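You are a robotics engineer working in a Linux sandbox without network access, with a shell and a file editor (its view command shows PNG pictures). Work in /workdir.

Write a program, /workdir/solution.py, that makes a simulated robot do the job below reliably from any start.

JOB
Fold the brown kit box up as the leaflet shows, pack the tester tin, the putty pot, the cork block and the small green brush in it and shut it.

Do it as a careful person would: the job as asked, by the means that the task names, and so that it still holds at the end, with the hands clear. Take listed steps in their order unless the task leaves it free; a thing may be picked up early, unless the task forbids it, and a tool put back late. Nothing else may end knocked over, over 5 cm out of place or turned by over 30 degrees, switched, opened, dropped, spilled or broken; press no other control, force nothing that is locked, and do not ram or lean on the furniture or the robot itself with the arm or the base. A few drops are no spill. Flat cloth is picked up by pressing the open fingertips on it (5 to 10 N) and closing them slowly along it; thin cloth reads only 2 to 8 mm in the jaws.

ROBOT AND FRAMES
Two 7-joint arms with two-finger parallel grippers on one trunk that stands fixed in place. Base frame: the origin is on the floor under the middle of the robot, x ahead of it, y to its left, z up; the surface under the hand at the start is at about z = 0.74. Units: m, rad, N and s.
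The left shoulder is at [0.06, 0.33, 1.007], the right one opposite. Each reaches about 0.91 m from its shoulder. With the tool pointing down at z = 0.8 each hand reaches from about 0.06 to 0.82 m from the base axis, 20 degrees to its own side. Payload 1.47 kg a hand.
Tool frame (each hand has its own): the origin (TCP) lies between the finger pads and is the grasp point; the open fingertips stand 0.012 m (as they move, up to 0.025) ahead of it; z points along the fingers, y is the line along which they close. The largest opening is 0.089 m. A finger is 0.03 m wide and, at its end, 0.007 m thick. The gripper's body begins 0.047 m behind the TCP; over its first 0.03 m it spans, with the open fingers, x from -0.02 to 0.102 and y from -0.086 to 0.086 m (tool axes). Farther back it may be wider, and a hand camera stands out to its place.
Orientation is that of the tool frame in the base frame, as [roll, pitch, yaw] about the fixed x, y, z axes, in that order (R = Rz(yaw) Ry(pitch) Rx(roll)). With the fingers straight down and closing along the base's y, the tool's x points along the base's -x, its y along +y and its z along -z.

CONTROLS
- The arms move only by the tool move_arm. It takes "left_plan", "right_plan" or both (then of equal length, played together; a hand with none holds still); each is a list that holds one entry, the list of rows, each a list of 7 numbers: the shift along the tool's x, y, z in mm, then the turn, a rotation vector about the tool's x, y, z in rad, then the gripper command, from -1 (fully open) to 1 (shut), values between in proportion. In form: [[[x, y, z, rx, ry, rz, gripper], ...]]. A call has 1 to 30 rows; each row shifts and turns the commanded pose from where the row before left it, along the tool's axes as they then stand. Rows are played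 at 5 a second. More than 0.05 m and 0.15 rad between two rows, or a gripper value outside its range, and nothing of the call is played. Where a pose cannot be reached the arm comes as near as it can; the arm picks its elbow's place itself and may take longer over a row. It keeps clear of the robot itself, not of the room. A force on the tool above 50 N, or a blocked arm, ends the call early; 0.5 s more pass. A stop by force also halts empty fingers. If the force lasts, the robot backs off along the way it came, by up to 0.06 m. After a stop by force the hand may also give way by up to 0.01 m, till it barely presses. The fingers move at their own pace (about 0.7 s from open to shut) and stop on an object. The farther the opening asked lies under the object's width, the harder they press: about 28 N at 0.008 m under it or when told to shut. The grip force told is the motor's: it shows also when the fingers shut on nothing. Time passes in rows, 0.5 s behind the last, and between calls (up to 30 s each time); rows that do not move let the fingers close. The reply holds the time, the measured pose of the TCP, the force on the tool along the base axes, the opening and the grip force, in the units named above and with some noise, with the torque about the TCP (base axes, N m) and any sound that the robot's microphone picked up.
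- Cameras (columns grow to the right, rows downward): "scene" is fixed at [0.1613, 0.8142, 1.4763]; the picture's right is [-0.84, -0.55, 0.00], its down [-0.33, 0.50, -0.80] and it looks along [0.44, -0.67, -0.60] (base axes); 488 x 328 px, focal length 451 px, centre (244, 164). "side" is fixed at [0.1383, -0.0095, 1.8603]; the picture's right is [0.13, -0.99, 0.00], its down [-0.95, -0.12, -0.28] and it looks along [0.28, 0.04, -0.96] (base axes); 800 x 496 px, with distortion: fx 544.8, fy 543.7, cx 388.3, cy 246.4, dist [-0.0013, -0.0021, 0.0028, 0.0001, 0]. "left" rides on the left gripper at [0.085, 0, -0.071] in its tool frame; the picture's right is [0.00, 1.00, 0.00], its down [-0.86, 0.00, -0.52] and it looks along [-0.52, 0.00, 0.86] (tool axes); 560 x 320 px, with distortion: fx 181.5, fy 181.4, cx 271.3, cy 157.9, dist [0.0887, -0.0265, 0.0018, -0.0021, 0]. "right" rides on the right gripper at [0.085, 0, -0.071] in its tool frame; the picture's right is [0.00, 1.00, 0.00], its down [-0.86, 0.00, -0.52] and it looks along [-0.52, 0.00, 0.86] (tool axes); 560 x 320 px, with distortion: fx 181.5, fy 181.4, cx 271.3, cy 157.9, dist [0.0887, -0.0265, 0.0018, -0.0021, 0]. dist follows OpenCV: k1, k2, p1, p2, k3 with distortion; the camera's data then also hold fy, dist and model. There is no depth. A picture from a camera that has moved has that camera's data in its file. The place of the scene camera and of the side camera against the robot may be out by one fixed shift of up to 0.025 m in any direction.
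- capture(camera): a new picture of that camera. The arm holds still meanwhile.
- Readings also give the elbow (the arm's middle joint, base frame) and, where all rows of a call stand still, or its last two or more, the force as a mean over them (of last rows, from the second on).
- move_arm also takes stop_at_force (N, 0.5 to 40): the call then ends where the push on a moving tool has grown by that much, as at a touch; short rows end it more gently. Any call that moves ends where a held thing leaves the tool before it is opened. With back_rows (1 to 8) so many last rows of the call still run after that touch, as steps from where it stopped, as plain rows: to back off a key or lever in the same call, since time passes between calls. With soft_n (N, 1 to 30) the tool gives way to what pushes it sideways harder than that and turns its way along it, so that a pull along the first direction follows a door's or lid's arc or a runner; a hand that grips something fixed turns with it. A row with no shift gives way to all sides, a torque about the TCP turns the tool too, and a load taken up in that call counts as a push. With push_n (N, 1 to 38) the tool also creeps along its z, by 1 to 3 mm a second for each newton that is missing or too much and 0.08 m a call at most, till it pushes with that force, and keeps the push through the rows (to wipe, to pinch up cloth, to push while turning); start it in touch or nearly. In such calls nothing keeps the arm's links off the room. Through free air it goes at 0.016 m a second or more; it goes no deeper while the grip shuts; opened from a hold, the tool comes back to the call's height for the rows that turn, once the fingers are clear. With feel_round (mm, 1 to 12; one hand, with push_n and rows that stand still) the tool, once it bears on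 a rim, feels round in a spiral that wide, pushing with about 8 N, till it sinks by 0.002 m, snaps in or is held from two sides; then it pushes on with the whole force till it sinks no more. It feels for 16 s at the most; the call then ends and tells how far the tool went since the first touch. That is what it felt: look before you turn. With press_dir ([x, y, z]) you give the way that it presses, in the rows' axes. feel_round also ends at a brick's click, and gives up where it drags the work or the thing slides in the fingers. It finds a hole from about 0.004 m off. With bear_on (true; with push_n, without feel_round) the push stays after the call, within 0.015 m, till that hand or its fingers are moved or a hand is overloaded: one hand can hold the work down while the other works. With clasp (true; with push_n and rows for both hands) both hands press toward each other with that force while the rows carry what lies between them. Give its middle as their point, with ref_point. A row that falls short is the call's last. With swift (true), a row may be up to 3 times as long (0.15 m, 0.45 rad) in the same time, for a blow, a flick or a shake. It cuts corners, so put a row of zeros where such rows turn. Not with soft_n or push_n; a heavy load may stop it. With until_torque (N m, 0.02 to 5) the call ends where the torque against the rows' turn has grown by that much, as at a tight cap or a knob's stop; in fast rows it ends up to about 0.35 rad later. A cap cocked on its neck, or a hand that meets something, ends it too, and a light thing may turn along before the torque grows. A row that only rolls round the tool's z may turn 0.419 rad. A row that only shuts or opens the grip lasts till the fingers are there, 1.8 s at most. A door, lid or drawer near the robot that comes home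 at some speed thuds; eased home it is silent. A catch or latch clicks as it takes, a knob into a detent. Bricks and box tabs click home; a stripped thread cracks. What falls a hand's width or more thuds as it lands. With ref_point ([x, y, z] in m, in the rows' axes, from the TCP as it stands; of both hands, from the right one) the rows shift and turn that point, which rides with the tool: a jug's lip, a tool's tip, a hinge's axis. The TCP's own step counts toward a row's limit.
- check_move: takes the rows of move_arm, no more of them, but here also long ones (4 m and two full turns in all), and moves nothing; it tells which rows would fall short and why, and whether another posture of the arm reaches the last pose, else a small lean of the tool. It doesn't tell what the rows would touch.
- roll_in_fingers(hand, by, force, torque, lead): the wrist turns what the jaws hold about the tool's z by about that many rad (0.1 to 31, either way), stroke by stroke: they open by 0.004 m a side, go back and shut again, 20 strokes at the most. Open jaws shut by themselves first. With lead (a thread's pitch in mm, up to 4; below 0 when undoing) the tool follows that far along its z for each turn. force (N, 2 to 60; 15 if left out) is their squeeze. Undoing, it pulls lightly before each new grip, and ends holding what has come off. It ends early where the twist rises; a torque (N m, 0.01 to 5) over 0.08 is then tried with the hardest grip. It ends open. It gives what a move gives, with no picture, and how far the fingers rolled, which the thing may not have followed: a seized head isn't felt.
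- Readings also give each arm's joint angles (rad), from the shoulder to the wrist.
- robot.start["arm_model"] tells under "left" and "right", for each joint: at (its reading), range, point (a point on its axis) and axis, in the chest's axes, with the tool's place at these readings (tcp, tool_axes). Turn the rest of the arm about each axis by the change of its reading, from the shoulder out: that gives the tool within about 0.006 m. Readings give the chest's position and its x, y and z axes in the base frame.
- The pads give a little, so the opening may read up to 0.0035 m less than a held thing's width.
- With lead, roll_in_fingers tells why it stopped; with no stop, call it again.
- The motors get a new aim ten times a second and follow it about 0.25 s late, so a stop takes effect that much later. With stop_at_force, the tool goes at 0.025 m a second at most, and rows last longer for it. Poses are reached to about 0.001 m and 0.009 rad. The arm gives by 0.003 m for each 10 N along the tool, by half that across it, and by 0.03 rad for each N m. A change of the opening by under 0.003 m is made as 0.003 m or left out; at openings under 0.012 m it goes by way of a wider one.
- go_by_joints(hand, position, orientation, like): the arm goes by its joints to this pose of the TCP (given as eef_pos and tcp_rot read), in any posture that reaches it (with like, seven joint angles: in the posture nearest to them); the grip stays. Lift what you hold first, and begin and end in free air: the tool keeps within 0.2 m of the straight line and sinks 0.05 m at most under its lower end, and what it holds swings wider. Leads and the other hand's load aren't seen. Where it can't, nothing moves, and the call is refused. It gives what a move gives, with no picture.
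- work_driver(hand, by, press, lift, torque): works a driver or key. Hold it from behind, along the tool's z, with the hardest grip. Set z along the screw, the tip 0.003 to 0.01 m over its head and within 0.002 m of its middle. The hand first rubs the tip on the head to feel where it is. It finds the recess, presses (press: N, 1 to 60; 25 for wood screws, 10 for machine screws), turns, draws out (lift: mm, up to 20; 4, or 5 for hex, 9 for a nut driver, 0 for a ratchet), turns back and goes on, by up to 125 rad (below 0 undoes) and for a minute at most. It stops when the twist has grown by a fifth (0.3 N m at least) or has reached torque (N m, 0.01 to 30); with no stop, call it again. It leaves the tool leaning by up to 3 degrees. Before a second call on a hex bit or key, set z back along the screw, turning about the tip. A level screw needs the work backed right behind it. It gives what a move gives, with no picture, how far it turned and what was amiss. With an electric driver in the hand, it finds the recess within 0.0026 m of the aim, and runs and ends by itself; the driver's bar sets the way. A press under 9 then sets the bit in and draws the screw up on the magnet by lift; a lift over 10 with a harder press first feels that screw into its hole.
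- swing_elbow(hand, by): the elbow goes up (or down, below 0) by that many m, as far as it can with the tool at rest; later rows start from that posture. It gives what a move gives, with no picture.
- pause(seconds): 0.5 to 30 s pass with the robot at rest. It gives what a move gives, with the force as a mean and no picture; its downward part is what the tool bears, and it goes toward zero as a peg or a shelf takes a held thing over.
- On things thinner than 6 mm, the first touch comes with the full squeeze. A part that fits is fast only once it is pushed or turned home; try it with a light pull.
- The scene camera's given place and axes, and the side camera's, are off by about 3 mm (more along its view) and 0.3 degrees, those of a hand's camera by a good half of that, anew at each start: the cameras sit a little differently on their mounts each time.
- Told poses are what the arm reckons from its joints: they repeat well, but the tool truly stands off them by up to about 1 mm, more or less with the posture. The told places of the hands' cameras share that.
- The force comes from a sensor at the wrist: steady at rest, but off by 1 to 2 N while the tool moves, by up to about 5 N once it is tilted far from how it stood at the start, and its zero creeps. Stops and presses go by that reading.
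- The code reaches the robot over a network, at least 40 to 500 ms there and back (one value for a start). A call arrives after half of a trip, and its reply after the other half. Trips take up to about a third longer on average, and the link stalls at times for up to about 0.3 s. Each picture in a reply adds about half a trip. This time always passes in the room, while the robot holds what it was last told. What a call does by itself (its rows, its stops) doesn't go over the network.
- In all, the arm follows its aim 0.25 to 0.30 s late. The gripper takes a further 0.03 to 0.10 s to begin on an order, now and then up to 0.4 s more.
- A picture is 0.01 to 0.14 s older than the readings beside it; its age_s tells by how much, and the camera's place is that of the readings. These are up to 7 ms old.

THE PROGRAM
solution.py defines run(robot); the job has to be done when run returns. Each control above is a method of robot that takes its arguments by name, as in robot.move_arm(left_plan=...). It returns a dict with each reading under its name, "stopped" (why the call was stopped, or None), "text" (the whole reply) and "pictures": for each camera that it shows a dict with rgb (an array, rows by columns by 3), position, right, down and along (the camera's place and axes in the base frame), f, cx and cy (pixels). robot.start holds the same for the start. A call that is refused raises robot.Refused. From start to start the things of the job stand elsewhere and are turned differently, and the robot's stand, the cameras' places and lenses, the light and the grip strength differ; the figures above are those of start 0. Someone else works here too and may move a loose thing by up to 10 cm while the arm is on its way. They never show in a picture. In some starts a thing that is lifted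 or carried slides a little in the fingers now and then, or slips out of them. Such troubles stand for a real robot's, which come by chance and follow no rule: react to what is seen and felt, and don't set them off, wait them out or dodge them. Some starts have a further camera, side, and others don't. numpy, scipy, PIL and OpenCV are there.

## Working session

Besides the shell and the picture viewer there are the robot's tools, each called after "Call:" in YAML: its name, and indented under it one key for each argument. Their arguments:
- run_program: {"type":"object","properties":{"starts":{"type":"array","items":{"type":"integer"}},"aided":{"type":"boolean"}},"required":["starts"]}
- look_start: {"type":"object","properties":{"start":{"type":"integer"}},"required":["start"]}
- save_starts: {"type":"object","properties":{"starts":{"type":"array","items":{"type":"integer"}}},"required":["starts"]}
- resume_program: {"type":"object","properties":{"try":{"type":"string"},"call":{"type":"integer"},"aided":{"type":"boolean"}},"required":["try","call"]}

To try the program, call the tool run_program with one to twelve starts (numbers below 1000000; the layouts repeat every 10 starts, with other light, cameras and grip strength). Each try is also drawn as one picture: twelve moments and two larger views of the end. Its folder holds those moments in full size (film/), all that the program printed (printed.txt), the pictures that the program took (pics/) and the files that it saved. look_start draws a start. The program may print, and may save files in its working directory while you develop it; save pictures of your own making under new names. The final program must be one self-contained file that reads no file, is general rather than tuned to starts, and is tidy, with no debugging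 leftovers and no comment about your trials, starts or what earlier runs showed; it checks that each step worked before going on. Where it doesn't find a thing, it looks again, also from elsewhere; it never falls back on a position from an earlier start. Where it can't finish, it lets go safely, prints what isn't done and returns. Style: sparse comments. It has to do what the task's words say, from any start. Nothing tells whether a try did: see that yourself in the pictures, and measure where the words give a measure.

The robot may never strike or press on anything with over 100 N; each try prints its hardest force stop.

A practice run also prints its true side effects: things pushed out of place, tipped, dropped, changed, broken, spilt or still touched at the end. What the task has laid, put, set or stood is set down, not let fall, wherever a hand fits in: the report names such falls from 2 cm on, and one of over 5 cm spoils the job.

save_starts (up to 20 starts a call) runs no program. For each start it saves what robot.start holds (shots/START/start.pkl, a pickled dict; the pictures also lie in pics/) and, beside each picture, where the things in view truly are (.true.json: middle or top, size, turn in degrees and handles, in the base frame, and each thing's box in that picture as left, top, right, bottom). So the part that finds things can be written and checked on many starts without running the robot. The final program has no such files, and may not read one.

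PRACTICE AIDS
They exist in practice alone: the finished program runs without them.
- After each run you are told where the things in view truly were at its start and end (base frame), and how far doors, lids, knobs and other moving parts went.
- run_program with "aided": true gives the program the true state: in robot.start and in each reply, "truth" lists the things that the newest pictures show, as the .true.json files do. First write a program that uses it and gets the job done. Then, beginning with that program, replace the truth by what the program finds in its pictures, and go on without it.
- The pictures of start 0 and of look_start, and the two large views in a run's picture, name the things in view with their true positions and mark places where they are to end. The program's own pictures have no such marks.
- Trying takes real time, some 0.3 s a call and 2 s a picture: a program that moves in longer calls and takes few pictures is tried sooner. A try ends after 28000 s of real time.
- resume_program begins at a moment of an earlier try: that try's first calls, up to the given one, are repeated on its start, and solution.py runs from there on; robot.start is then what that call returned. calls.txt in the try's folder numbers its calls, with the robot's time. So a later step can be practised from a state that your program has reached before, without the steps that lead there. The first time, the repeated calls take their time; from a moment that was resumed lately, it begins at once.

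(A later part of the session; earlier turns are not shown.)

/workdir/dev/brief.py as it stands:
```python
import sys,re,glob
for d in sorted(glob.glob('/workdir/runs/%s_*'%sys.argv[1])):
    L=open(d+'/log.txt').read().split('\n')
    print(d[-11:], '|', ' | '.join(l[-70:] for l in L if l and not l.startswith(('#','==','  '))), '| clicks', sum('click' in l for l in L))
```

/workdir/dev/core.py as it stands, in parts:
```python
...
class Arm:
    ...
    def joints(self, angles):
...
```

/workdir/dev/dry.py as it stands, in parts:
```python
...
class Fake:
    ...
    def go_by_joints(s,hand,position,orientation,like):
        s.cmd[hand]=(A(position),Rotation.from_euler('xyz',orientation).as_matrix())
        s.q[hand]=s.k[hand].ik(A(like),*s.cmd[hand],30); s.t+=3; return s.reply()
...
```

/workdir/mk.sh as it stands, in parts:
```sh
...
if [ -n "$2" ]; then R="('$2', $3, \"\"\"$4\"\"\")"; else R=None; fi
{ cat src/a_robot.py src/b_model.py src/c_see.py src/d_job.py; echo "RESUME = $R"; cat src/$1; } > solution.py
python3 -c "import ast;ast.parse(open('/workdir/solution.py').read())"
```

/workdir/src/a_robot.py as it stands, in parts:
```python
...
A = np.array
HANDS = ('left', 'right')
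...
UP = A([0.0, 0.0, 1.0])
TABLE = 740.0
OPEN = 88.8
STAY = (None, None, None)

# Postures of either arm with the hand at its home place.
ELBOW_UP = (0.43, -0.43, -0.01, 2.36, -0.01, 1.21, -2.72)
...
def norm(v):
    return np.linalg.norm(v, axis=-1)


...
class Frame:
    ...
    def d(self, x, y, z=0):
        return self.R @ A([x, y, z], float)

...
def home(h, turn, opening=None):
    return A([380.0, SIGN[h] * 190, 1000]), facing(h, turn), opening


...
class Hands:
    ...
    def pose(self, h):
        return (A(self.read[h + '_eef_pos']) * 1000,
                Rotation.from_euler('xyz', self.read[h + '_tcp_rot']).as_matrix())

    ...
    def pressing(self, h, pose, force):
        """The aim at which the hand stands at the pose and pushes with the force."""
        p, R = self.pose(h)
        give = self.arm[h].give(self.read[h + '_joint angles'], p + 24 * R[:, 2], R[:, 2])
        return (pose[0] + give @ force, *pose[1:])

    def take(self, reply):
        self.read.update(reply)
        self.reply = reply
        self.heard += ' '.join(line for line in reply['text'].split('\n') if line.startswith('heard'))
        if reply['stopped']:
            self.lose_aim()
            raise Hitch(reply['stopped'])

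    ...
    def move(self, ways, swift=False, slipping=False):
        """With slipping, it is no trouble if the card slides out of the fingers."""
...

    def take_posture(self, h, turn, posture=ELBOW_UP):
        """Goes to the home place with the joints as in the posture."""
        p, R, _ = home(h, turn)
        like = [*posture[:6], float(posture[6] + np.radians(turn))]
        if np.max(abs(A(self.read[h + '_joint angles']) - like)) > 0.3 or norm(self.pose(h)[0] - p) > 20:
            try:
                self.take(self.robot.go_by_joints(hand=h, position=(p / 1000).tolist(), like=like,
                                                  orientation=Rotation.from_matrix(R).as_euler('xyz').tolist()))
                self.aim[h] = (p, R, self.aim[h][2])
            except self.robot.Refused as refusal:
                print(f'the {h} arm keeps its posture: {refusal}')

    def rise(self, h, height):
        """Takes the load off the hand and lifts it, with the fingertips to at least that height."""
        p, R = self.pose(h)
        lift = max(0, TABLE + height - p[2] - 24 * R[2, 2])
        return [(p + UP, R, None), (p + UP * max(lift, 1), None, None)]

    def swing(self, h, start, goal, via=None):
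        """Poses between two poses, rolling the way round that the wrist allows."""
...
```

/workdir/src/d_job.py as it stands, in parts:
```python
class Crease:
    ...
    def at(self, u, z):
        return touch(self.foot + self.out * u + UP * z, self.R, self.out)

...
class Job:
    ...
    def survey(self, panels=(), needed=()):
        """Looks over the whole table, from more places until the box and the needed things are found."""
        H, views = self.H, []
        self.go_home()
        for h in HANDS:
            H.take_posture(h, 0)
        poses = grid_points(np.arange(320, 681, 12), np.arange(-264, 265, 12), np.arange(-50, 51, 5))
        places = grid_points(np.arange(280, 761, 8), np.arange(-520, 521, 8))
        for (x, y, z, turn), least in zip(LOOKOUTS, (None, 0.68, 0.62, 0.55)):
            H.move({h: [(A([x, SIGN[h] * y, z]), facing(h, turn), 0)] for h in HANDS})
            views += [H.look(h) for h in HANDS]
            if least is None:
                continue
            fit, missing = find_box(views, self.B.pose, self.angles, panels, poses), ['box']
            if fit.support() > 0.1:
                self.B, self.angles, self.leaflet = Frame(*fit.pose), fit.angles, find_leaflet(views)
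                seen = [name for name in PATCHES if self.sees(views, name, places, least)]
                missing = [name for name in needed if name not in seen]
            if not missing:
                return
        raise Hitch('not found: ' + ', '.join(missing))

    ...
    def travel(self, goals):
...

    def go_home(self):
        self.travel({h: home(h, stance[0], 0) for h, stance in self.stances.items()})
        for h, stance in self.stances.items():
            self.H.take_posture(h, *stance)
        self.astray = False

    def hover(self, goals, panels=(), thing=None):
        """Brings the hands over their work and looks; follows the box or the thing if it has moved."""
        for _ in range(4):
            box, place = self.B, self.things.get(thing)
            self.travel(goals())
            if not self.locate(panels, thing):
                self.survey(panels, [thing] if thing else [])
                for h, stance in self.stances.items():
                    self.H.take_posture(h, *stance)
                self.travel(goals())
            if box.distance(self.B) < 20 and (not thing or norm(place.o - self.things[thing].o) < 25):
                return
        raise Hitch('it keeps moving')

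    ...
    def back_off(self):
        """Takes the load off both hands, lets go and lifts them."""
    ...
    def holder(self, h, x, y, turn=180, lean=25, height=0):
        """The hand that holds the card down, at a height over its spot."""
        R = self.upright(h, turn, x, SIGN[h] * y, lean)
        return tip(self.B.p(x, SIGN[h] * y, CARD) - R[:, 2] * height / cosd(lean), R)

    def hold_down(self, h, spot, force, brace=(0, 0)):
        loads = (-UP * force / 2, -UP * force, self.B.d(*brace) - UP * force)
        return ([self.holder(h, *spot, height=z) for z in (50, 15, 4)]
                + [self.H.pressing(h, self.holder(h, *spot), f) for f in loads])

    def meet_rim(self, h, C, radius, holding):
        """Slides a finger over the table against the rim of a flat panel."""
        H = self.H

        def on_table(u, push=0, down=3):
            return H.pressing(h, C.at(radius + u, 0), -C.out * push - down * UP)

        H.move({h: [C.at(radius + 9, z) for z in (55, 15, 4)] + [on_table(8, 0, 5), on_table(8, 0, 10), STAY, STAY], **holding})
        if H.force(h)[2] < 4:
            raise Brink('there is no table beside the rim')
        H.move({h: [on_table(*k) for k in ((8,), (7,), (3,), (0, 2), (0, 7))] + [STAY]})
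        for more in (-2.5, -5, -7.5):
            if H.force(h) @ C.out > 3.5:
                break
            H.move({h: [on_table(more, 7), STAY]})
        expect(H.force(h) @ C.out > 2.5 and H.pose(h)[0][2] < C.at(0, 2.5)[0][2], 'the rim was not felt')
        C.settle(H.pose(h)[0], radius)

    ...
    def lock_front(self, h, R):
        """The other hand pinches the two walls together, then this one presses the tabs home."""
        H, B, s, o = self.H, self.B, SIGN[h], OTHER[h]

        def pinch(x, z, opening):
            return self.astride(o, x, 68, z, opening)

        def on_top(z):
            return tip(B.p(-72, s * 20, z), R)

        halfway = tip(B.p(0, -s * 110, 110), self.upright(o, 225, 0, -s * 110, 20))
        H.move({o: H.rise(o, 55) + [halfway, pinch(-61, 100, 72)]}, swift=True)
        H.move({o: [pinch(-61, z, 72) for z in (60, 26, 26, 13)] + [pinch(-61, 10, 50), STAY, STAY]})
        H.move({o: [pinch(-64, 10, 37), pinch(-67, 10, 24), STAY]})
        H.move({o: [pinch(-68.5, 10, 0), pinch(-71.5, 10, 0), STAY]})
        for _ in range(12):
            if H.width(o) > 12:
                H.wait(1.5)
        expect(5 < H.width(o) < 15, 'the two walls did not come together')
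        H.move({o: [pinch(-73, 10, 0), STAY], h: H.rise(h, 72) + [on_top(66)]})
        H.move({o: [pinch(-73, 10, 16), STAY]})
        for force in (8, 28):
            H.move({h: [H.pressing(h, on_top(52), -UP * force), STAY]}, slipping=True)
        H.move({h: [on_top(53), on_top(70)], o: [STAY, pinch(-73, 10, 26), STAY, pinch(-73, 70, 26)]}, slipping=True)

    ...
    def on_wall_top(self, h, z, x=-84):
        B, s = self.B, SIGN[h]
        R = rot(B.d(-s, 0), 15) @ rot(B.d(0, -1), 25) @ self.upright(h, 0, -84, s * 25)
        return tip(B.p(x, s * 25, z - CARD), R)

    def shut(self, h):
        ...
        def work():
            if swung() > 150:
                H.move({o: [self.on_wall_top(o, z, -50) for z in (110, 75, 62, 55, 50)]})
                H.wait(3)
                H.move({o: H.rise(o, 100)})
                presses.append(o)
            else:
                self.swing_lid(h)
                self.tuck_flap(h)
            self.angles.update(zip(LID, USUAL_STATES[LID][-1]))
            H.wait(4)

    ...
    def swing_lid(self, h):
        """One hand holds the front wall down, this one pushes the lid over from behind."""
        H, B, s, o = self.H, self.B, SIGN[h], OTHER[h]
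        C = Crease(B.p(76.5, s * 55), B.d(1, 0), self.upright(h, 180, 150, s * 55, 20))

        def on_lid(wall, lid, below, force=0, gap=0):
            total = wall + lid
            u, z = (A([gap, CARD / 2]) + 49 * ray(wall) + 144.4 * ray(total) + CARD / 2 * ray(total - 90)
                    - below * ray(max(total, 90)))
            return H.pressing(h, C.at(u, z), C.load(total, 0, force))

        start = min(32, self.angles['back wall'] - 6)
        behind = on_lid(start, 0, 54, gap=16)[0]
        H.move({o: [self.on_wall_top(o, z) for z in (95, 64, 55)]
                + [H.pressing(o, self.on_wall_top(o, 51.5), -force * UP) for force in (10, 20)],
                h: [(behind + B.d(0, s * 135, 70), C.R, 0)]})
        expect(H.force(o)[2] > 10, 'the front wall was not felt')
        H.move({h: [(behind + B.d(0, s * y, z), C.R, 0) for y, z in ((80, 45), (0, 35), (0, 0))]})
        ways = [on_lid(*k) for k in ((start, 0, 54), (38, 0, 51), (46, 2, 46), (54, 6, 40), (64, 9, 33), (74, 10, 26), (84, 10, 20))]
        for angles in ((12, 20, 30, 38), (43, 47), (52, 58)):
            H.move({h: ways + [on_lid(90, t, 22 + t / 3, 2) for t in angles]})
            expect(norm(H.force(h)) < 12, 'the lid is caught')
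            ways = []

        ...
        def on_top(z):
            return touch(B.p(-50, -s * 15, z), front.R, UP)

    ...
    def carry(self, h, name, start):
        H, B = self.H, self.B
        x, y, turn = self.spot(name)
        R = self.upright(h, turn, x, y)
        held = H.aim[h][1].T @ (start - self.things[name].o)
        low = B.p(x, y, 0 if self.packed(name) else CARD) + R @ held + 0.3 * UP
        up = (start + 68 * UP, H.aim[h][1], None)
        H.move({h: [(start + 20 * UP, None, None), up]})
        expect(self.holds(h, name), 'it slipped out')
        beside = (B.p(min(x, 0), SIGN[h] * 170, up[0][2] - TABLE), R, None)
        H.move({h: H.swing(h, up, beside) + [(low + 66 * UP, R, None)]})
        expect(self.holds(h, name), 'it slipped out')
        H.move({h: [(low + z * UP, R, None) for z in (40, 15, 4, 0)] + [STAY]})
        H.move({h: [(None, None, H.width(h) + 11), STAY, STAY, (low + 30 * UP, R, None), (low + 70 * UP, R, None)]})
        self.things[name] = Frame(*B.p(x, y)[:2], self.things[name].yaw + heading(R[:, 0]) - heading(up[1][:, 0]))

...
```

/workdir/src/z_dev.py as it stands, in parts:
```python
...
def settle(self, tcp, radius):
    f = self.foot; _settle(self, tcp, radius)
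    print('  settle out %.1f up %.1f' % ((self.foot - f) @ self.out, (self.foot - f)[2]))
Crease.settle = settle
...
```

Call:
run_program:
  starts: [30,33,34,39]
  aided: true

```text
start 30: the program ran to its end; ended at 554 s after 248 calls; force stops 1, the hardest at 50 N; side effects: none; picture: runs/048_start30/film.png
truly, at the start (base frame, m): brown kit box middle [0.499, -0.045, 0.741], turned -94.0 degrees; tester tin middle [0.402, 0.176, 0.751], turned 90.0 degrees; brown kit box inside top [0.5, -0.045, 0.743], turned -94.0 degrees; putty pot middle [0.344, -0.274, 0.751], turned 96.0 degrees; cork block middle [0.491, 0.198, 0.75], turned 76.0 degrees; small green brush middle [0.494, -0.371, 0.748], turned -67.0 degrees; brown kit box left side middle [0.508, 0.086, 0.741], turned to 0.0 degrees (shut 90.0, open 0.0); brown kit box left front ear middle [0.406, 0.093, 0.741], turned to -0.0 degrees (shut 90.0, open 0.0); brown kit box left back ear middle [0.609, 0.078, 0.741], turned to 0.0 degrees (shut 90.0, open 0.0); brown kit box right front ear middle [0.387, -0.168, 0.741], turned to -0.0 degrees (shut 90.0, open 0.0); brown kit box right side middle [0.489, -0.176, 0.741], turned to 0.0 degrees (shut 90.0, open 0.0); brown kit box front wall middle [0.398, -0.038, 0.741], turned to -0.0 degrees (shut 90.0, open 0.0); brown kit box wall top middle [0.37, -0.036, 0.741], turned to -0.0 degrees (shut 90.0, open 0.0); brown kit box inner wall middle [0.343, -0.034, 0.741], turned to -0.0 degrees (shut 90.0, open 0.0); brown kit box back wall middle [0.6, -0.053, 0.741], turned to -0.0 degrees (shut 90.0, open 0.0); brown kit box right back ear middle [0.589, -0.183, 0.741], turned to 0.0 degrees (shut 90.0, open 0.0)
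truly, at the end (base frame, m): brown kit box middle [0.471, -0.038, 0.741], turned -92.0 degrees; tester tin middle [0.467, 0.027, 0.754], turned 52.0 degrees; brown kit box inside top [0.473, -0.038, 0.743], turned -92.0 degrees; putty pot middle [0.462, -0.108, 0.754], turned 128.0 degrees; cork block middle [0.454, -0.04, 0.753], turned 178.0 degrees; small green brush middle [0.518, -0.043, 0.751], turned -92.0 degrees; brown kit box wall top middle [0.398, -0.036, 0.791], turned to 88.2 degrees (shut 90.0, open 0.0); brown kit box lid flap middle [0.406, -0.036, 0.768], turned to 86.3 degrees (shut 90.0, open 0.0); brown kit box front wall middle [0.394, -0.036, 0.766], turned to 89.4 degrees (shut 90.0, open 0.0); brown kit box inner wall middle [0.401, -0.036, 0.767], turned to 91.0 degrees (shut 90.0, open 0.0); brown kit box lid middle [0.478, -0.038, 0.789], turned to 93.4 degrees (shut 90.0, open 0.0); brown kit box left front ear middle [0.4, 0.041, 0.766], turned to 89.6 degrees (shut 90.0, open 0.0); brown kit box right front ear middle [0.395, -0.112, 0.765], turned to 89.6 degrees (shut 90.0, open 0.0); brown kit box right lid wing middle [0.472, -0.139, 0.771], turned to 94.4 degrees (shut 90.0, open 0.0); brown kit box left lid wing middle [0.478, 0.062, 0.771], turned to 94.8 degrees (shut 90.0, open 0.0); brown kit box right side middle [0.468, -0.144, 0.766], turned to 91.3 degrees (shut 90.0, open 0.0)
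truly, parts that move: brown kit box left side turns from 90 (shut) to 0 (open) degrees: 0 at the start, 0 to 153.8 on the way, 90.9 at the end; brown kit box left front ear turns from 90 (shut) to 0 (open) degrees: -0 at the start, -56 to 168.3 on the way, 89.6 at the end; brown kit box left back ear turns from 90 (shut) to 0 (open) degrees: 0 at the start, -56 to 169.3 on the way, 89.9 at the end; brown kit box right front ear turns from 90 (shut) to 0 (open) degrees: -0 at the start, -52.7 to 167.7 on the way, 89.6 at the end; brown kit box right side turns from 90 (shut) to 0 (open) degrees: 0 at the start, 0 to 152.9 on the way, 91.3 at the end; brown kit box front wall turns from 90 (shut) to 0 (open) degrees: -0 at the start, -0 to 90.7 on the way, 89.4 at the end; brown kit box wall top turns from 90 (shut) to 0 (open) degrees: -0 at the start, -0 to 97.5 on the way, 88.2 at the end; brown kit box inner wall turns from 90 (shut) to 0 (open) degrees: -0 at the start, -0 to 109 on the way, 91 at the end

start 33: the program ran to its end; ended at 530 s after 243 calls; force stops 0; side effects: none; picture: runs/048_start33/film.png
truly, at the start (base frame, m): brown kit box middle [0.458, 0.037, 0.741], turned -77.0 degrees; tester tin middle [0.407, 0.314, 0.751], turned 87.0 degrees; brown kit box inside top [0.46, 0.037, 0.743], turned -77.0 degrees; putty pot middle [0.403, -0.27, 0.751], turned -74.0 degrees; cork block middle [0.527, 0.262, 0.75], turned -27.0 degrees; small green brush middle [0.545, -0.224, 0.748], turned -113.0 degrees; brown kit box right side middle [0.487, -0.091, 0.741], turned to 0.0 degrees (shut 90.0, open 0.0); brown kit box right front ear middle [0.387, -0.113, 0.741], turned to -0.0 degrees (shut 90.0, open 0.0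); brown kit box right back ear middle [0.585, -0.069, 0.741], turned to 0.0 degrees (shut 90.0, open 0.0); brown kit box left side middle [0.43, 0.165, 0.741], turned to 0.0 degrees (shut 90.0, open 0.0); brown kit box left front ear middle [0.33, 0.142, 0.741], turned to -0.0 degrees (shut 90.0, open 0.0); brown kit box left back ear middle [0.528, 0.187, 0.741], turned to 0.0 degrees (shut 90.0, open 0.0); brown kit box front wall middle [0.36, 0.015, 0.741], turned to -0.0 degrees (shut 90.0, open 0.0); brown kit box wall top middle [0.332, 0.009, 0.741], turned to -0.0 degrees (shut 90.0, open 0.0); brown kit box right lid wing middle [0.68, -0.037, 0.741], turned to 0.0 degrees (shut 90.0, open 0.0); brown kit box inner wall middle [0.306, 0.003, 0.741], turned to -0.0 degrees (shut 90.0, open 0.0)
truly, at the end (base frame, m): brown kit box middle [0.468, 0.005, 0.741], turned -93.0 degrees; tester tin middle [0.464, 0.071, 0.754], turned 57.0 degrees; brown kit box inside top [0.47, 0.005, 0.743], turned -93.0 degrees; putty pot middle [0.458, -0.062, 0.754], turned -43.0 degrees; cork block middle [0.449, 0.004, 0.753], turned -3.0 degrees; small green brush middle [0.515, 0.002, 0.751], turned -93.0 degrees; brown kit box wall top middle [0.394, 0.009, 0.791], turned to 87.6 degrees (shut 90.0, open 0.0); brown kit box lid flap middle [0.403, 0.008, 0.769], turned to 86.5 degrees (shut 90.0, open 0.0); brown kit box front wall middle [0.391, 0.009, 0.766], turned to 89.4 degrees (shut 90.0, open 0.0); brown kit box inner wall middle [0.398, 0.009, 0.767], turned to 91.6 degrees (shut 90.0, open 0.0); brown kit box lid middle [0.475, 0.005, 0.79], turned to 93.2 degrees (shut 90.0, open 0.0); brown kit box left front ear middle [0.398, 0.085, 0.765], turned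 to 89.6 degrees (shut 90.0, open 0.0); brown kit box right front ear middle [0.391, -0.068, 0.765], turned to 89.6 degrees (shut 90.0, open 0.0); brown kit box right lid wing middle [0.468, -0.096, 0.771], turned to 92.6 degrees (shut 90.0, open 0.0); brown kit box left lid wing middle [0.477, 0.106, 0.771], turned to 93.3 degrees (shut 90.0, open 0.0); brown kit box right side middle [0.463, -0.1, 0.766], turned to 91.4 degrees (shut 90.0, open 0.0)
truly, parts that move: brown kit box right side turns from 90 (shut) to 0 (open) degrees: 0 at the start, 0 to 153.3 on the way, 91.4 at the end; brown kit box right front ear turns from 90 (shut) to 0 (open) degrees: -0 at the start, -54.1 to 163.7 on the way, 89.6 at the end; brown kit box right back ear turns from 90 (shut) to 0 (open) degrees: 0 at the start, -54 to 165.2 on the way, 89.5 at the end; brown kit box left side turns from 90 (shut) to 0 (open) degrees: 0 at the start, 0 to 153.1 on the way, 91.4 at the end; brown kit box left front ear turns from 90 (shut) to 0 (open) degrees: -0 at the start, -53.7 to 168.3 on the way, 89.6 at the end; brown kit box left back ear turns from 90 (shut) to 0 (open) degrees: 0 at the start, -53.6 to 170.3 on the way, 89.5 at the end; brown kit box front wall turns from 90 (shut) to 0 (open) degrees: -0 at the start, -0 to 90.6 on the way, 89.4 at the end; brown kit box wall top turns from 90 (shut) to 0 (open) degrees: -0 at the start, -0 to 98.7 on the way, 87.6 at the end

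start 34: the program ran to its end; ended at 554 s after 253 calls; force stops 0; side effects: none; picture: runs/048_start34/film.png
truly, at the start (base frame, m): brown kit box middle [0.537, 0.038, 0.741], turned -114.0 degrees; tester tin middle [0.508, 0.287, 0.751], turned -110.0 degrees; brown kit box inside top [0.538, 0.037, 0.743], turned -114.0 degrees; putty pot middle [0.456, -0.247, 0.751], turned 28.0 degrees; cork block middle [0.623, 0.287, 0.75], turned -66.0 degrees; small green brush middle [0.584, -0.275, 0.748], turned 74.0 degrees; brown kit box inner wall middle [0.394, 0.102, 0.741], turned to -0.0 degrees (shut 90.0, open 0.0); brown kit box left front ear middle [0.497, 0.199, 0.741], turned to -0.0 degrees (shut 90.0, open 0.0); brown kit box wall top middle [0.419, 0.091, 0.741], turned to -0.0 degrees (shut 90.0, open 0.0); brown kit box front wall middle [0.444, 0.079, 0.741], turned to -0.0 degrees (shut 90.0, open 0.0); brown kit box right front ear middle [0.39, -0.04, 0.741], turned to -0.0 degrees (shut 90.0, open 0.0); brown kit box right side middle [0.483, -0.082, 0.741], turned to 0.0 degrees (shut 90.0, open 0.0); brown kit box left side middle [0.59, 0.158, 0.741], turned to 0.0 degrees (shut 90.0, open 0.0); brown kit box right back ear middle [0.575, -0.123, 0.741], turned to 0.0 degrees (shut 90.0, open 0.0); brown kit box left back ear middle [0.682, 0.116, 0.741], turned to 0.0 degrees (shut 90.0, open 0.0); brown kit box back wall middle [0.629, -0.003, 0.741], turned to -0.0 degrees (shut 90.0, open 0.0)
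truly, at the end (base frame, m): brown kit box middle [0.471, -0.04, 0.741], turned -93.0 degrees; tester tin middle [0.47, 0.027, 0.754], turned -140.0 degrees; brown kit box inside top [0.473, -0.04, 0.743], turned -93.0 degrees; putty pot middle [0.461, -0.107, 0.754], turned 57.0 degrees; cork block middle [0.455, -0.04, 0.753], turned -4.0 degrees; small green brush middle [0.519, -0.044, 0.751], turned 86.0 degrees; brown kit box wall top middle [0.398, -0.036, 0.791], turned to 88.9 degrees (shut 90.0, open 0.0); brown kit box lid flap middle [0.406, -0.036, 0.769], turned to 86.5 degrees (shut 90.0, open 0.0); brown kit box front wall middle [0.394, -0.036, 0.766], turned to 89.4 degrees (shut 90.0, open 0.0); brown kit box inner wall middle [0.402, -0.036, 0.767], turned to 90.3 degrees (shut 90.0, open 0.0); brown kit box lid middle [0.478, -0.04, 0.79], turned to 93.2 degrees (shut 90.0, open 0.0); brown kit box left front ear middle [0.402, 0.041, 0.766], turned to 89.6 degrees (shut 90.0, open 0.0); brown kit box right lid wing middle [0.47, -0.141, 0.771], turned to 93.6 degrees (shut 90.0, open 0.0); brown kit box right front ear middle [0.394, -0.112, 0.765], turned to 89.6 degrees (shut 90.0, open 0.0); brown kit box left lid wing middle [0.481, 0.06, 0.771], turned to 96.0 degrees (shut 90.0, open 0.0); brown kit box right side middle [0.465, -0.146, 0.766], turned to 91.4 degrees (shut 90.0, open 0.0)
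truly, parts that move: brown kit box inner wall turns from 90 (shut) to 0 (open) degrees: -0 at the start, -0 to 108.6 on the way, 90.3 at the end; brown kit box left front ear turns from 90 (shut) to 0 (open) degrees: -0 at the start, -51.1 to 166 on the way, 89.6 at the end; brown kit box wall top turns from 90 (shut) to 0 (open) degrees: -0 at the start, -0 to 97 on the way, 88.9 at the end; brown kit box front wall turns from 90 (shut) to 0 (open) degrees: -0 at the start, -0 to 90.7 on the way, 89.4 at the end; brown kit box right front ear turns from 90 (shut) to 0 (open) degrees: -0 at the start, -54.2 to 167.9 on the way, 89.6 at the end; brown kit box right side turns from 90 (shut) to 0 (open) degrees: 0 at the start, 0 to 153.3 on the way, 91.4 at the end; brown kit box left side turns from 90 (shut) to 0 (open) degrees: 0 at the start, 0 to 152.5 on the way, 90 at the end; brown kit box right back ear turns from 90 (shut) to 0 (open) degrees: 0 at the start, -54.2 to 168.1 on the way, 89.5 at the end

start 39: the program ran to its end; ended at 20 s after 14 calls; force stops 0; side effects: none; picture: runs/048_start39/film.png
truly, at the start (base frame, m): brown kit box middle [0.457, 0.085, 0.741], turned -105.0 degrees; tester tin middle [0.377, 0.361, 0.751], turned -52.0 degrees; brown kit box inside top [0.458, 0.085, 0.743], turned -105.0 degrees; putty pot middle [0.377, -0.151, 0.751], turned -13.0 degrees; cork block middle [0.489, 0.372, 0.75], turned 56.0 degrees; small green brush middle [0.513, -0.281, 0.748], turned 57.0 degrees; brown kit box right side middle [0.423, -0.041, 0.741], turned to 0.0 degrees (shut 90.0, open 0.0); brown kit box right back ear middle [0.521, -0.067, 0.741], turned to 0.0 degrees (shut 90.0, open 0.0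); brown kit box left front ear middle [0.391, 0.238, 0.741], turned to -0.0 degrees (shut 90.0, open 0.0); brown kit box right front ear middle [0.324, -0.015, 0.741], turned to -0.0 degrees (shut 90.0, open 0.0); brown kit box left side middle [0.49, 0.212, 0.741], turned to 0.0 degrees (shut 90.0, open 0.0); brown kit box right lid wing middle [0.62, -0.082, 0.741], turned to 0.0 degrees (shut 90.0, open 0.0); brown kit box back wall middle [0.555, 0.06, 0.741], turned to -0.0 degrees (shut 90.0, open 0.0); brown kit box front wall middle [0.359, 0.111, 0.741], turned to -0.0 degrees (shut 90.0, open 0.0); brown kit box left back ear middle [0.587, 0.186, 0.741], turned to 0.0 degrees (shut 90.0, open 0.0); brown kit box lid middle [0.647, 0.035, 0.741], turned to 0.0 degrees (shut 90.0, open 0.0)
truly, at the end (base frame, m): brown kit box middle [0.457, 0.085, 0.741], turned -105.0 degrees; tester tin middle [0.377, 0.361, 0.751], turned -52.0 degrees; brown kit box inside top [0.458, 0.085, 0.743], turned -105.0 degrees; putty pot middle [0.377, -0.151, 0.751], turned -13.0 degrees; cork block middle [0.489, 0.372, 0.75], turned 56.0 degrees; small green brush middle [0.513, -0.281, 0.748], turned 57.0 degrees; brown kit box left front ear middle [0.391, 0.238, 0.741], turned to -0.0 degrees (shut 90.0, open 0.0); brown kit box left side middle [0.49, 0.212, 0.741], turned to 0.0 degrees (shut 90.0, open 0.0); brown kit box front wall middle [0.359, 0.111, 0.741], turned to -0.0 degrees (shut 90.0, open 0.0); brown kit box wall top middle [0.332, 0.118, 0.741], turned to -0.0 degrees (shut 90.0, open 0.0); brown kit box inner wall middle [0.305, 0.125, 0.741], turned to -0.0 degrees (shut 90.0, open 0.0); brown kit box left back ear middle [0.587, 0.186, 0.741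], turned to 0.0 degrees (shut 90.0, open 0.0); brown kit box right side middle [0.423, -0.041, 0.741], turned to 0.0 degrees (shut 90.0, open 0.0); brown kit box right front ear middle [0.324, -0.015, 0.741], turned to -0.0 degrees (shut 90.0, open 0.0); brown kit box back wall middle [0.555, 0.06, 0.741], turned to -0.0 degrees (shut 90.0, open 0.0); brown kit box right back ear middle [0.521, -0.067, 0.741], turned to 0.0 degrees (shut 90.0, open 0.0)
truly, parts that move: brown kit box right side turns from 90 (shut) to 0 (open) degrees: 0 at the start, 0 to 0 on the way, 0 at the end; brown kit box right back ear turns from 90 (shut) to 0 (open) degrees: 0 at the start, 0 to 0 on the way, 0 at the end; brown kit box left front ear turns from 90 (shut) to 0 (open) degrees: -0 at the start, -0 to -0 on the way, -0 at the end; brown kit box right front ear turns from 90 (shut) to 0 (open) degrees: -0 at the start, -0 to -0 on the way, -0 at the end; brown kit box left side turns from 90 (shut) to 0 (open) degrees: 0 at the start, 0 to 0 on the way, 0 at the end; brown kit box right lid wing turns from 90 (shut) to 0 (open) degrees: 0 at the start, 0 to 0 on the way, 0 at the end; brown kit box back wall turns from 90 (shut) to 0 (open) degrees: -0 at the start, -0 to -0 on the way, -0 at the end; brown kit box front wall turns from 90 (shut) to 0 (open) degrees: -0 at the start, -0 to -0 on the way, -0 at the end
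```

```bash
cd /workdir && python3 dev/brief.py 048; cat runs/048_start39/log.txt | cut -c1-250; for r in 30 33 34; do grep -E '^  (look|thing|settle)|^survey' runs/048_start$r/log.txt | sed 's/  */ /g; s/ look \[[^]]*\]//; s/thing //; s/clarity//; s/tilt 0//;s/sup //;s/settle out/S/' | tr '\n' ';' ; echo; echo; done
```

```text
048_start30 | survey | s are from after the stop); the commanded pose is now the measured one | The box is folded, packed and shut. | clicks 1
048_start33 | survey | The box is folded, packed and shut. | clicks 1
048_start34 | survey | The box is folded, packed and shut. | clicks 1
048_start39 | survey | looking over the table: the left hand fell short | looking over the table: the left hand fell short |  things, folding the tray, folding the lid, packing, shutting the box. | clicks 0
== looking over the table
survey
#1 2 travel L[-81.9,218.5,189.7] F[0.0,0.4,-0.3] q[2.5,-2.0,-0.7,2.2,-1.4,2.5,-3.1] R[-120.0,-189.9,235.4] F[-0.1,0.1,0.4] box(-43,85,-15) left hand out of reach, approached as far as the arm can: row 7 (row 7: joint 2, 7 at its end (1 is at the shou
looking over the table: the left hand fell short
#3 5 back_off L[-81.3,218.7,190.7] F[-0.1,0.1,0.0] q[2.5,-2.0,-0.7,2.2,-1.4,2.5,-3.1] R[-120.1,-189.8,235.4] F[-0.2,0.0,0.1] box(-43,85,-15) 
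#4 6 back_off L[-81.4,219.0,191.8] F[-0.1,0.1,-0.1] q[2.5,-2.0,-0.7,2.2,-1.4,2.5,-3.1] R[-120.1,-189.8,236.6] F[-0.1,0.3,0.0] box(-43,85,-15) 
#6 9 travel L[-81.8,218.0,192.5] F[0.0,0.1,0.0] q[2.5,-2.0,-0.7,2.2,-1.4,2.5,-3.1] R[-120.3,-189.6,235.3] F[0.0,0.2,-0.1] box(-43,85,-15) left hand out of reach, approached as far as the arm can: row 3 (row 3: joint 2, 7 at its end (1 is at the shoul
looking over the table: the left hand fell short
#8 12 back_off L[-81.8,218.1,192.5] F[0.0,0.2,-0.0] q[2.5,-2.0,-0.7,2.2,-1.4,2.5,-3.1] R[-120.2,-189.6,235.3] F[0.0,0.2,-0.1] box(-43,85,-15) 
#9 13 back_off L[-81.8,218.1,193.7] F[0.2,0.2,0.0] q[2.5,-2.0,-0.7,2.2,-1.4,2.5,-3.1] R[-120.4,-189.6,236.7] F[-0.1,0.1,-0.1] box(-43,85,-15) 
Stopped at looking over the table. Not done: finding the box and the things, folding the tray, folding the lid, packing, shutting the box.
#11 16 back_off L[-81.8,218.1,193.7] F[0.0,0.2,-0.1] q[2.5,-2.0,-0.7,2.2,-1.4,2.5,-3.1] R[-120.4,-189.6,236.6] F[0.0,0.2,-0.1] box(-43,85,-15) 
#12 18 back_off L[-81.9,217.9,194.8] F[-0.1,0.0,0.0] q[2.5,-2.0,-0.7,2.2,-1.4,2.5,-3.1] R[-120.3,-189.8,237.5] F[0.1,0.1,0.1] box(-43,85,-15) 
#14 20 withdraw L[-81.8,218.2,219.5] F[-0.2,0.0,-0.1] q[2.5,-1.9,-0.7,2.2,-1.3,2.5,-3.1] R[-120.2,-189.8,238.6] F[-0.1,0.2,0.0] box(-43,85,-15) 
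survey; 0.17 err(-3,-0,-0); putty pot [-138.5 -237.4] -9  0.91 err(-4,3,0) ; small green brush [ 18.9 -326.1] -63  0.89 err(-3,-0,-0) ; tester tin [-109.4 212.2] -9  0.71 err(1,-1,0) ; cork block [-21.5 241.1] 81  0.87 err(2,-1,1) ; 0.30 err(-2,1,-0) rs 0/0; S 0.8 up -0.3; 0.34 err(-1,2,-0) rs 86/91; 0.32 err(1,-1,0) ls 0/0; S -0.2 up 0.2; 0.34 err(-0,-0,-0) ls 88/91; 0.31 err(1,1,-0) lbe -30/-30 lfe -30/-30; 0.35 err(1,1,-0) lbe 96/96 lfe 98/94; 0.31 err(3,1,-0) rbe -30/-27 rfe -22/-27; 0.32 err(3,1,-0) rbe -30/-27 rfe -24/-27; 0.35 err(3,-0,0) rbe 96/94 rfe 96/93; 0.30 err(-0,-0,1) fw 0/0 wt 0/-0 iw 0/-0; S -0.6 up 0.1; 0.33 err(-1,0,0) fw 88/89 wt 98/90 iw 88/89; 0.36 err(-0,-0,0); 0.35 err(-2,-1,0); 0.35 err(-1,2,-0) flap 0/0; S 0.6 up -0.2; 0.33 err(2,1,0) flap 54/54; 0.31 err(3,1,-0) rw 0/0; S 0.2 up -0.3; 0.34 err(1,-1,1) rw 92/95; 0.35 err(1,0,0) lw 0/0; S -1.2 up 0.1; 0.35 err(3,2,-0) lw 92/95; 0.38 err(-3,-0,-0); 0.37 err(-1,-0,1); 0.32 err(-1,1,1) bw 0/-0; 0.35 err(-1,-1,-0) bw 36/40; 0.42 err(1,1,1); tester tin [-73. 213.7] -25  1.07 err(2,1,0) ; 0.41 err(1,1,1); tester tin [-4.4 66.3] -12  1.08 err(1,3,0) ; 0.42 err(-3,1,0); putty pot [-121.7 -234.4] -12  1.12 err(1,4,0) ; 0.39 err(-2,3,-0); putty pot [ -5.9 -69.5] 7  1.10 err(-0,-0,0) ; 0.42 err(1,-0,1); cork block [ 15.1 236.9] 77  1.06 err(2,-0,-1) ; 0.41 err(1,1,1); cork block [-15.9 2.1] -179  0.89 err(0,4,0) ; 0.43 err(-1,2,1); small green brush [ 29.2 -329.9] -66  1.08 err(-0,2,-0) ; 0.38 err(-1,3,-1); small green brush [47.7 -4.1] -88  1.00 err(-0,-1,1) ; 0.40 err(0,-1,0) bw 40/40 lid 0/0 flap 51/54; 0.34 err(1,-1,0) bw 88/88 lid 93/93 flap 74/86;

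survey; 0.25 err(1,0,-0); putty pot [-121.1 -286. ] -26  0.96 err(0,2,0) ; small green brush [ 25.9 -273.4] -125  0.92 err(-1,1,0) ; tester tin [ 9.7 279. ] -26  0.78 err(-0,-2,0) ; cork block [116.2 202.8] 139  0.87 err(0,-1,-2) ; 0.33 err(-2,1,-1) ls 0/0; S -1.0 up 0.1; 0.34 err(-4,1,-1) ls 86/91; 0.36 err(-4,2,-1) rs 0/0; S 0.7 up 0.3; 0.32 err(-2,3,-0) rs 86/91; 0.29 err(-1,3,-0) rbe -34/-28 rfe -30/-28; 0.34 err(-1,1,0) rbe 92/93 rfe 98/92; 0.34 err(-1,1,1) lbe -30/-28 lfe -28/-28; 0.36 err(-2,-1,1) lbe 92/96 lfe 98/92; 0.36 err(-1,1,0) fw 0/0 wt 0/-0 iw 0/-0; S -1.4 up 0.0; 0.39 err(-2,1,0) fw 88/89 wt 98/89 iw 90/90; 0.34 err(-2,3,0); 0.37 err(-3,2,0); 0.37 err(-2,1,-0) flap 0/0; S 1.4 up 0.1; 0.33 err(0,2,0) flap 58/52; 0.31 err(1,1,0) rw 0/0; S -0.6 up 0.1; 0.31 err(2,2,-0) rw 90/93; 0.32 err(2,-1,0) lw 0/0; S -0.8 up 0.2; 0.33 err(3,1,0) lw 88/94; 0.38 err(-2,0,0); 0.38 err(-2,-1,0); 0.32 err(-1,-1,0) bw 0/-0; 0.38 err(-2,-1,-0) bw 38/40; 0.46 err(-3,-1,1); tester tin [-68.8 308.1] -12  1.05 err(1,-0,0) ; 0.38 err(1,-1,0); tester tin [-5.5 66.9] -53  1.05 err(0,1,0) ; 0.40 err(-1,5,0); putty pot [ -59.5 -275.8] -25  1.12 err(1,-0,0) ; 0.41 err(-1,3,-0); putty pot [ -4.9 -64.8] -4  1.10 err(1,1,0) ; 0.44 err(-1,1,0); cork block [ 53. 261.2] 154  1.06 err(2,2,-0) ; 0.39 err(3,1,-0); cork block [-9.2 2.2] -3  0.82 err(9,3,-2) ; 0.41 err(-0,3,-0); small green brush [ 62. -266.6] -102  0.88 err(1,-2,2) ; 0.42 err(-1,5,0); small green brush [ 61.4 -266. ] -103  1.08 err(0,-1,1) ; 0.38 err(-1,2,-0); small green brush [47.6 -2.3] -88  0.98 err(-0,-2,2) ; 0.42 err(-2,-2,0) bw 40/40 lid 0/0 flap 49/53; 0.35 err(2,-1,0) bw 88/88 lid 93/93 flap 74/86;

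survey; 0.23 err(-1,1,-0); putty pot [ 41.2 -293.4] 11  0.95 err(-2,2,0) ; small green brush [ 169. -265.8] 97  0.80 err(-2,3,-1) ; tester tin [-127.2 215.2] 11  0.82 err(0,1,0) ; cork block [-20.7 265.3] 138  0.75 err(3,3,-0) ; 0.31 err(-3,-1,0) rs 2/0; S -0.7 up -0.2; 0.37 err(-0,-0,0) rs 90/91; 0.39 err(0,-1,0) ls 4/0; S 1.7 up 0.3; 0.36 err(-2,-0,-0) ls 88/90; 0.34 err(-1,1,-1) lbe -26/-26 lfe -26/-26; 0.37 err(2,0,0) lbe 96/94 lfe 94/92; 0.35 err(-1,0,1) rbe -28/-28 rfe -28/-28; 0.38 err(-1,0,0) rbe 90/95 rfe 100/95; 0.35 err(-0,-1,0) fw 2/0 wt 0/-0 iw 0/-0; 0.39 err(2,1,-0); 0.38 err(3,0,-0); 0.36 err(1,-2,0) fw 0/0 wt 0/-0 iw 2/-0; S 0.2 up 0.0; 0.39 err(1,-2,1) fw 92/89 wt 96/90 iw 90/89; 0.38 err(0,-0,1); 0.36 err(-1,-0,-0); 0.41 err(-0,-2,-0) flap 0/0; S 1.5 up 0.2; 0.34 err(-0,-0,-1) flap 48/52; 0.32 err(2,-1,1) rw 2/0; S -0.6 up -0.2; 0.33 err(2,-2,1) rw 94/94; 0.35 err(2,-0,0) lw 6/0; S -1.0 up 0.0; 0.38 err(2,0,0) lw 94/97; 0.38 err(-1,-1,0); 0.39 err(-0,-0,0); 0.33 err(-0,3,-0) bw 0/-0; 0.39 err(1,1,-1) bw 36/39; 0.46 err(-0,1,0); tester tin [ 23.4 328. ] -11  1.07 err(-1,1,0) ; 0.41 err(-1,1,-0); tester tin [-6. 66.8] -11  1.04 err(-1,4,0) ; 0.46 err(-4,1,-1); putty pot [ -7.9 -206. ] -11  1.11 err(0,3,0) ; 0.41 err(-3,-0,0); putty pot [ -7.5 -69.5] -11  1.10 err(-2,-1,0) ; 0.46 err(0,2,1); cork block [139.2 332.7] 116  1.06 err(-0,2,-0) ; 0.43 err(-0,-0,-0); cork block [-15.9 -3.6] 2  1.02 err(-1,-1,2) ; 0.45 err(-4,1,-1); small green brush [ 120.5 -229. ] 76  1.10 err(0,3,-0) ; 0.42 err(-2,-0,-1); small green brush [44.9 -2.9] 90  1.03 err(-2,-0,-0) ; 0.41 err(2,1,-1) bw 40/39 lid 0/0 flap 45/52; 0.40 err(0,1,0) bw 88/88 lid 93/93 flap 74/86;
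```

```bash
cd /workdir && grep -n -B7 -A8 'commanded pose is now' runs/048_start30/log.txt | grep -v 'held thing' | cut -c1-260 | head -24; grep -A16 'rolling the front' runs/048_start34/log.txt | cut -c1-200
```

```text
42-#46 115 work L[-44.9,137.7,28.5] F[0.1,0.0,0.2] ls=92 
43-#47 118 travel L[20.1,142.7,114.8] F[-0.2,0.1,0.4] R[29.9,-74.6,118.1] F[0.2,-0.8,0.2] 
44-  look [502.  -44.   -4.3] sup 0.35 err(1,1,-0) lbe 96/96 lfe 98/94
45-== folding the right ears
46-#50 122 travel L[29.3,75.6,116.7] F[-0.5,0.1,0.1] R[20.6,-142.2,114.5] F[0.0,0.0,-0.1] 
47-  look [503.6 -44.1  -4.1] sup 0.31 err(3,1,-0) rbe -30/-27 rfe -22/-27
48-#53 126 work L[29.5,29.2,14.1] F[-0.1,-0.0,0.0] R[20.5,-142.3,28.4] F[-0.1,-0.0,0.0] box(-3,-1,0) stopped in row 5 (left hand): the force on the tool passed its limit at 50 N (the readings
49:folding the right ears: stopped in row 5 (left hand): the force on the tool passed its limit at 50 N (the readings are from after the stop); the commanded pose is now the measured one
50-#54 128 back_off L[30.0,29.0,14.9] F[0.0,-0.1,0.4] R[20.7,-142.3,28.8] F[-0.1,-0.1,0.2] box(-3,-1,0) 
51-#55 130 back_off L[29.7,29.7,115.8] F[-0.5,-0.2,0.4] R[20.8,-142.0,115.4] F[0.0,-0.5,0.1] box(-3,-1,0) 
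52-#57 133 travel L[-140.0,223.7,236.4] F[-0.5,-0.1,0.5] R[-112.8,-154.9,236.2] F[-0.1,-0.5,0.1] box(-3,-1,0) 
53-#58 135 travel L[30.4,74.1,118.5] F[-0.0,-0.8,1.0] R[20.7,-142.5,114.4] F[0.1,-0.2,0.3] box(-3,-1,0) 
54-  look [504.  -43.9  -4.2] sup 0.32 err(3,1,-0) rbe -30/-27 rfe -24/-27
55-#61 140 work L[30.5,22.1,3.5] F[-2.8,3.7,26.5] R[19.8,-142.4,28.1] F[0.1,-0.2,0.2] box(-3,-1,0) 
56-#62 144 work R[47.0,-90.6,19.9] F[0.1,0.4,0.4] rbe=165 rs=80 box(-3,-1,0) 
57-#64 148 work R[100.5,-141.3,27.9] F[-0.1,-0.1,0.4] rbe=94 box(-3,-1,0) 
--
207-#227 514 tuck_flap L[-83.6,13.0,99.7] F[-1.1,-0.6,1.7] flap=63 lid=62 
208-#228 516 tuck_flap R[66.9,-19.5,108.7] F[0.4,-0.5,-0.2] w86 bw=90 
209-#229 518 tuck_flap R[45.1,-19.6,59.2] F[0.5,-0.4,-0.2] w86 
210-#230 520 tuck_flap L[-75.9,14.0,72.3] F[-5.1,-0.0,0.7] R[41.2,-19.5,53.2] F[6.2,0.3,1.0] w87 bw=87 flap=94 lid=74 
211-#231 521 tuck_flap L[-79.2,13.9,53.9] F[-3.8,0.3,0.0] R[37.8,-19.6,48.5] F[5.1,0.0,1.0] w87 lid=82 box(-1,1,-1) 
212-#232 522 tuck_flap R[37.7,-19.6,47.4] F[2.8,-0.2,3.9] w87 lid=84 rbe=90 box(-1,1,-1) 
213-#233 524 tuck_flap L[-37.5,10.6,96.1] F[0.1,-0.5,0.2] flap=92 lbe=90 box(-1,1,-1) 
== rolling the front wall into its slots
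#62 146 travel L[-205.1,72.9,235.5] F[0.1,0.0,0.0] R[-51.1,-276.1,235.4] F[-0.1,0.2,0.2] 
#63 150 travel L[32.3,76.2,117.5] F[0.7,0.1,0.4] R[-198.7,-9.1,115.0] F[-0.1,-0.0,0.2] 
  look [538.3  39.3 -23.6] sup 0.35 err(-0,-1,0) fw 2/0 wt 0/-0 iw 0/-0
#66 156 meet_rim L[32.2,24.9,3.6] F[2.5,1.4,37.8] R[-198.1,-10.9,-7.4] F[-0.2,0.4,0.3] 
#67 157 back_off L[32.1,24.8,4.9] F[-0.2,0.2,4.4] R[-197.8,-10.7,-7.5] F[-0.2,0.2,0.3] 
#68 158 back_off L[32.1,25.5,114.6] F[0.7,-0.0,0.3] R[-196.7,-11.5,114.4] F[0.0,-0.1,0.0] 
== sliding the box
#70 164 travel L[9.0,106.0,114.0] F[0.4,0.2,0.0] w34 R[49.8,-129.9,170.0] F[-0.1,0.2,0.3] 
  look [541.   39.7 -24. ] sup 0.39 err(2,1,-0)
#73 168 work L[8.7,105.9,21.7] F[0.2,-0.1,0.0] w3 box(-3,-1,0) 
#74 172 work L[24.0,120.4,21.4] F[0.1,-0.1,0.0] w30 R[101.7,-106.4,170.3] F[-0.1,0.2,0.3] box(30,15,10) 
#75 174 travel L[9.6,105.9,114.5] F[0.2,0.0,0.0] w34 R[49.7,-129.7,170.8] F[-0.3,0.2,0.2] box(-2,1,0) 
  look [576.7  40.8 -14.5] sup 0.38 err(3,0,-0)
#78 180 travel L[32.0,75.2,117.7] F[0.7,-0.2,0.4] R[-195.5,-15.8,115.2] F[-0.1,0.2,0.1] box(-3,-0,0) 
  look [574.7  38.8 -13.7] sup 0.36 err(1,-2,0) fw 0/0 wt 0/-0 iw 2/-0
#81 184 meet_rim L[31.1,24.0,3.9] F[1.5,2.6,38.6] R[-194.1,-18.0,0.0] F[-1.7,-2.4,12.2] box(-1,2,-0) 
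```

```bash
cd /workdir && cat > dev/ed.py <<'E'
def sub(s,old,new):
    assert s.count(old)==1,(s.count(old),old)
    return s.replace(old,new)
def between(s,a,b): return s[s.index(a):s.index(b,s.index(a))]
E
python3 - <<'E'
exec(open('dev/ed.py').read())
s=open('src/d_job.py').read()
s=sub(s,between(s,"    def go_home(","    def hover("),'''    def go_home(self):
        """Low hands go up along straight lines as far as they can, and the rest of the way by their joints."""
        if min(self.H.pose(h)[0][2] for h in HANDS) < TABLE + 215:
            try:
                self.travel({h: home(h, stance[0], 0) for h, stance in self.stances.items()})
            except Hitch:
                self.back_off()
        self.H.take_postures(self.stances)
        self.astray = False

''')
s=sub(s,"""        for h in HANDS:
            H.take_posture(h, 0)
""","""        H.take_postures({h: (0,) for h in HANDS})
""")
s=sub(s,"""                for h, stance in self.stances.items():
                    self.H.take_posture(h, *stance)
""","""                self.H.take_postures(self.stances)
""")
s=sub(s,between(s,"        loads = (-UP * force / 2","    def meet_rim("),'''        loads = (-UP * force / 6, -UP * force / 2, -UP * force, self.B.d(*brace) - UP * force)
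        return ([self.holder(h, *spot, height=z) for z in LANDING]
                + [self.H.pressing(h, self.holder(h, *spot), f) for f in loads])

''')
s=sub(s,"""        H.move({h: [C.at(radius + 9, z) for z in (55, 15, 4)] + [on_table(8, 0, 5), on_table(8, 0, 10), STAY, STAY], **holding})
""","""        H.move({h: [C.at(radius + 9, z) for z in LANDING] + [on_table(8, 0, f) for f in (2, 5, 10, 10, 10)], **holding})
""")
s=sub(s,"""for z in (95, 64, 55)]
                + [H.pressing(o, self.on_wall_top(o, 51.5), -force * UP) for force in (10, 20)],""","""for z in 51.5 + LANDING]
                + [H.pressing(o, self.on_wall_top(o, 51.5), -force * UP) for force in (4, 10, 20)],""")
s=sub(s,"[self.on_wall_top(o, z, -50) for z in (110, 75, 62, 55, 50)]","[self.on_wall_top(o, z, -50) for z in 48 + LANDING]")
s=sub(s,"H.move({h: [(low + z * UP, R, None) for z in (40, 15, 4, 0)] + [STAY]})","H.move({h: [(low + z * UP, R, None) for z in (*LANDING, 0, 0)]})")
s=sub(s,"""        H.move({o: [pinch(-73, 10, 16), STAY]})
""","""        H.move({o: [pinch(-73, 10, 16), STAY], h: [on_top(61), on_top(58)]})
""")
open('src/d_job.py','w').write(s)

s=open('src/a_robot.py').read()
s=sub(s,"STAY = (None, None, None)\n","STAY = (None, None, None)\nLANDING = A([50, 22, 9, 4, 2])\n")
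s=sub(s,between(s,"    def take_posture(","    def rise("),'''    def take_posture(self, h, turn, posture=ELBOW_UP):
        """Goes to the home place with the joints as in the posture."""
        p, R, _ = home(h, turn)
        like = [*posture[:6], float(posture[6] + np.radians(turn))]
        if np.max(abs(A(self.read[h + '_joint angles']) - like)) > 0.3 or norm(self.pose(h)[0] - p) > 20:
            self.take(self.robot.go_by_joints(hand=h, position=(p / 1000).tolist(), like=like,
                                              orientation=Rotation.from_matrix(R).as_euler('xyz').tolist()))
            self.aim[h] = (p, R, self.aim[h][2])

    def take_postures(self, stances):
        """An arm that finds the other in its way gets a second turn."""
        waiting = list(stances)
        for h in 2 * waiting:
            if h in waiting:
                with suppress(self.robot.Refused):
                    self.take_posture(h, *stances[h])
                    waiting.remove(h)

''')
open('src/a_robot.py','w').write(s)
E
grep -h -A1 'lock_front.* w9 R\|lock_front.* w1[0-2] R' runs/048_start3[034]/log.txt | cut -c1-170; grep -h 'lock_front' runs/048_start33/log.txt | tail -4 | cut -c1-170; ./mk.sh z_dev.py
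```

```text
#90 204 lock_front L[-72.4,64.4,10.1] F[-0.2,-0.2,-0.1] w9 R[-71.3,-19.9,65.3] F[0.0,-0.3,0.0] iw=109 wt=71 
#91 206 lock_front L[-72.6,64.5,10.7] F[-0.2,-0.2,0.7] w16 iw=102 wt=76 
--
#94 211 lock_front L[-73.0,65.4,9.2] F[0.5,0.0,-0.3] w10 R[-71.8,-19.5,65.8] F[-0.1,0.5,0.1] fw=90 iw=109 wt=72 
#95 212 lock_front L[-73.0,65.2,10.2] F[0.6,-0.3,0.3] w16 iw=102 wt=78 box(-0,2,-0) 
#82 186 lock_front R[-72.3,-65.2,10.3] F[-0.5,0.7,-0.2] w16 iw=102 wt=77 
#83 187 lock_front L[-72.0,23.2,52.0] F[-0.9,3.9,11.5] fw=90 iw=95 wt=84 box(1,-1,-0) heard: click, click 
#84 188 lock_front L[-71.9,23.1,51.5] F[0.1,3.2,30.7] iw=90 wt=89 box(1,-1,-0) 
#85 190 lock_front L[-71.5,21.5,69.3] F[0.2,0.2,-0.1] R[-73.0,-82.1,70.1] F[-0.3,0.4,-0.2] w26 box(1,-1,-0) 
```

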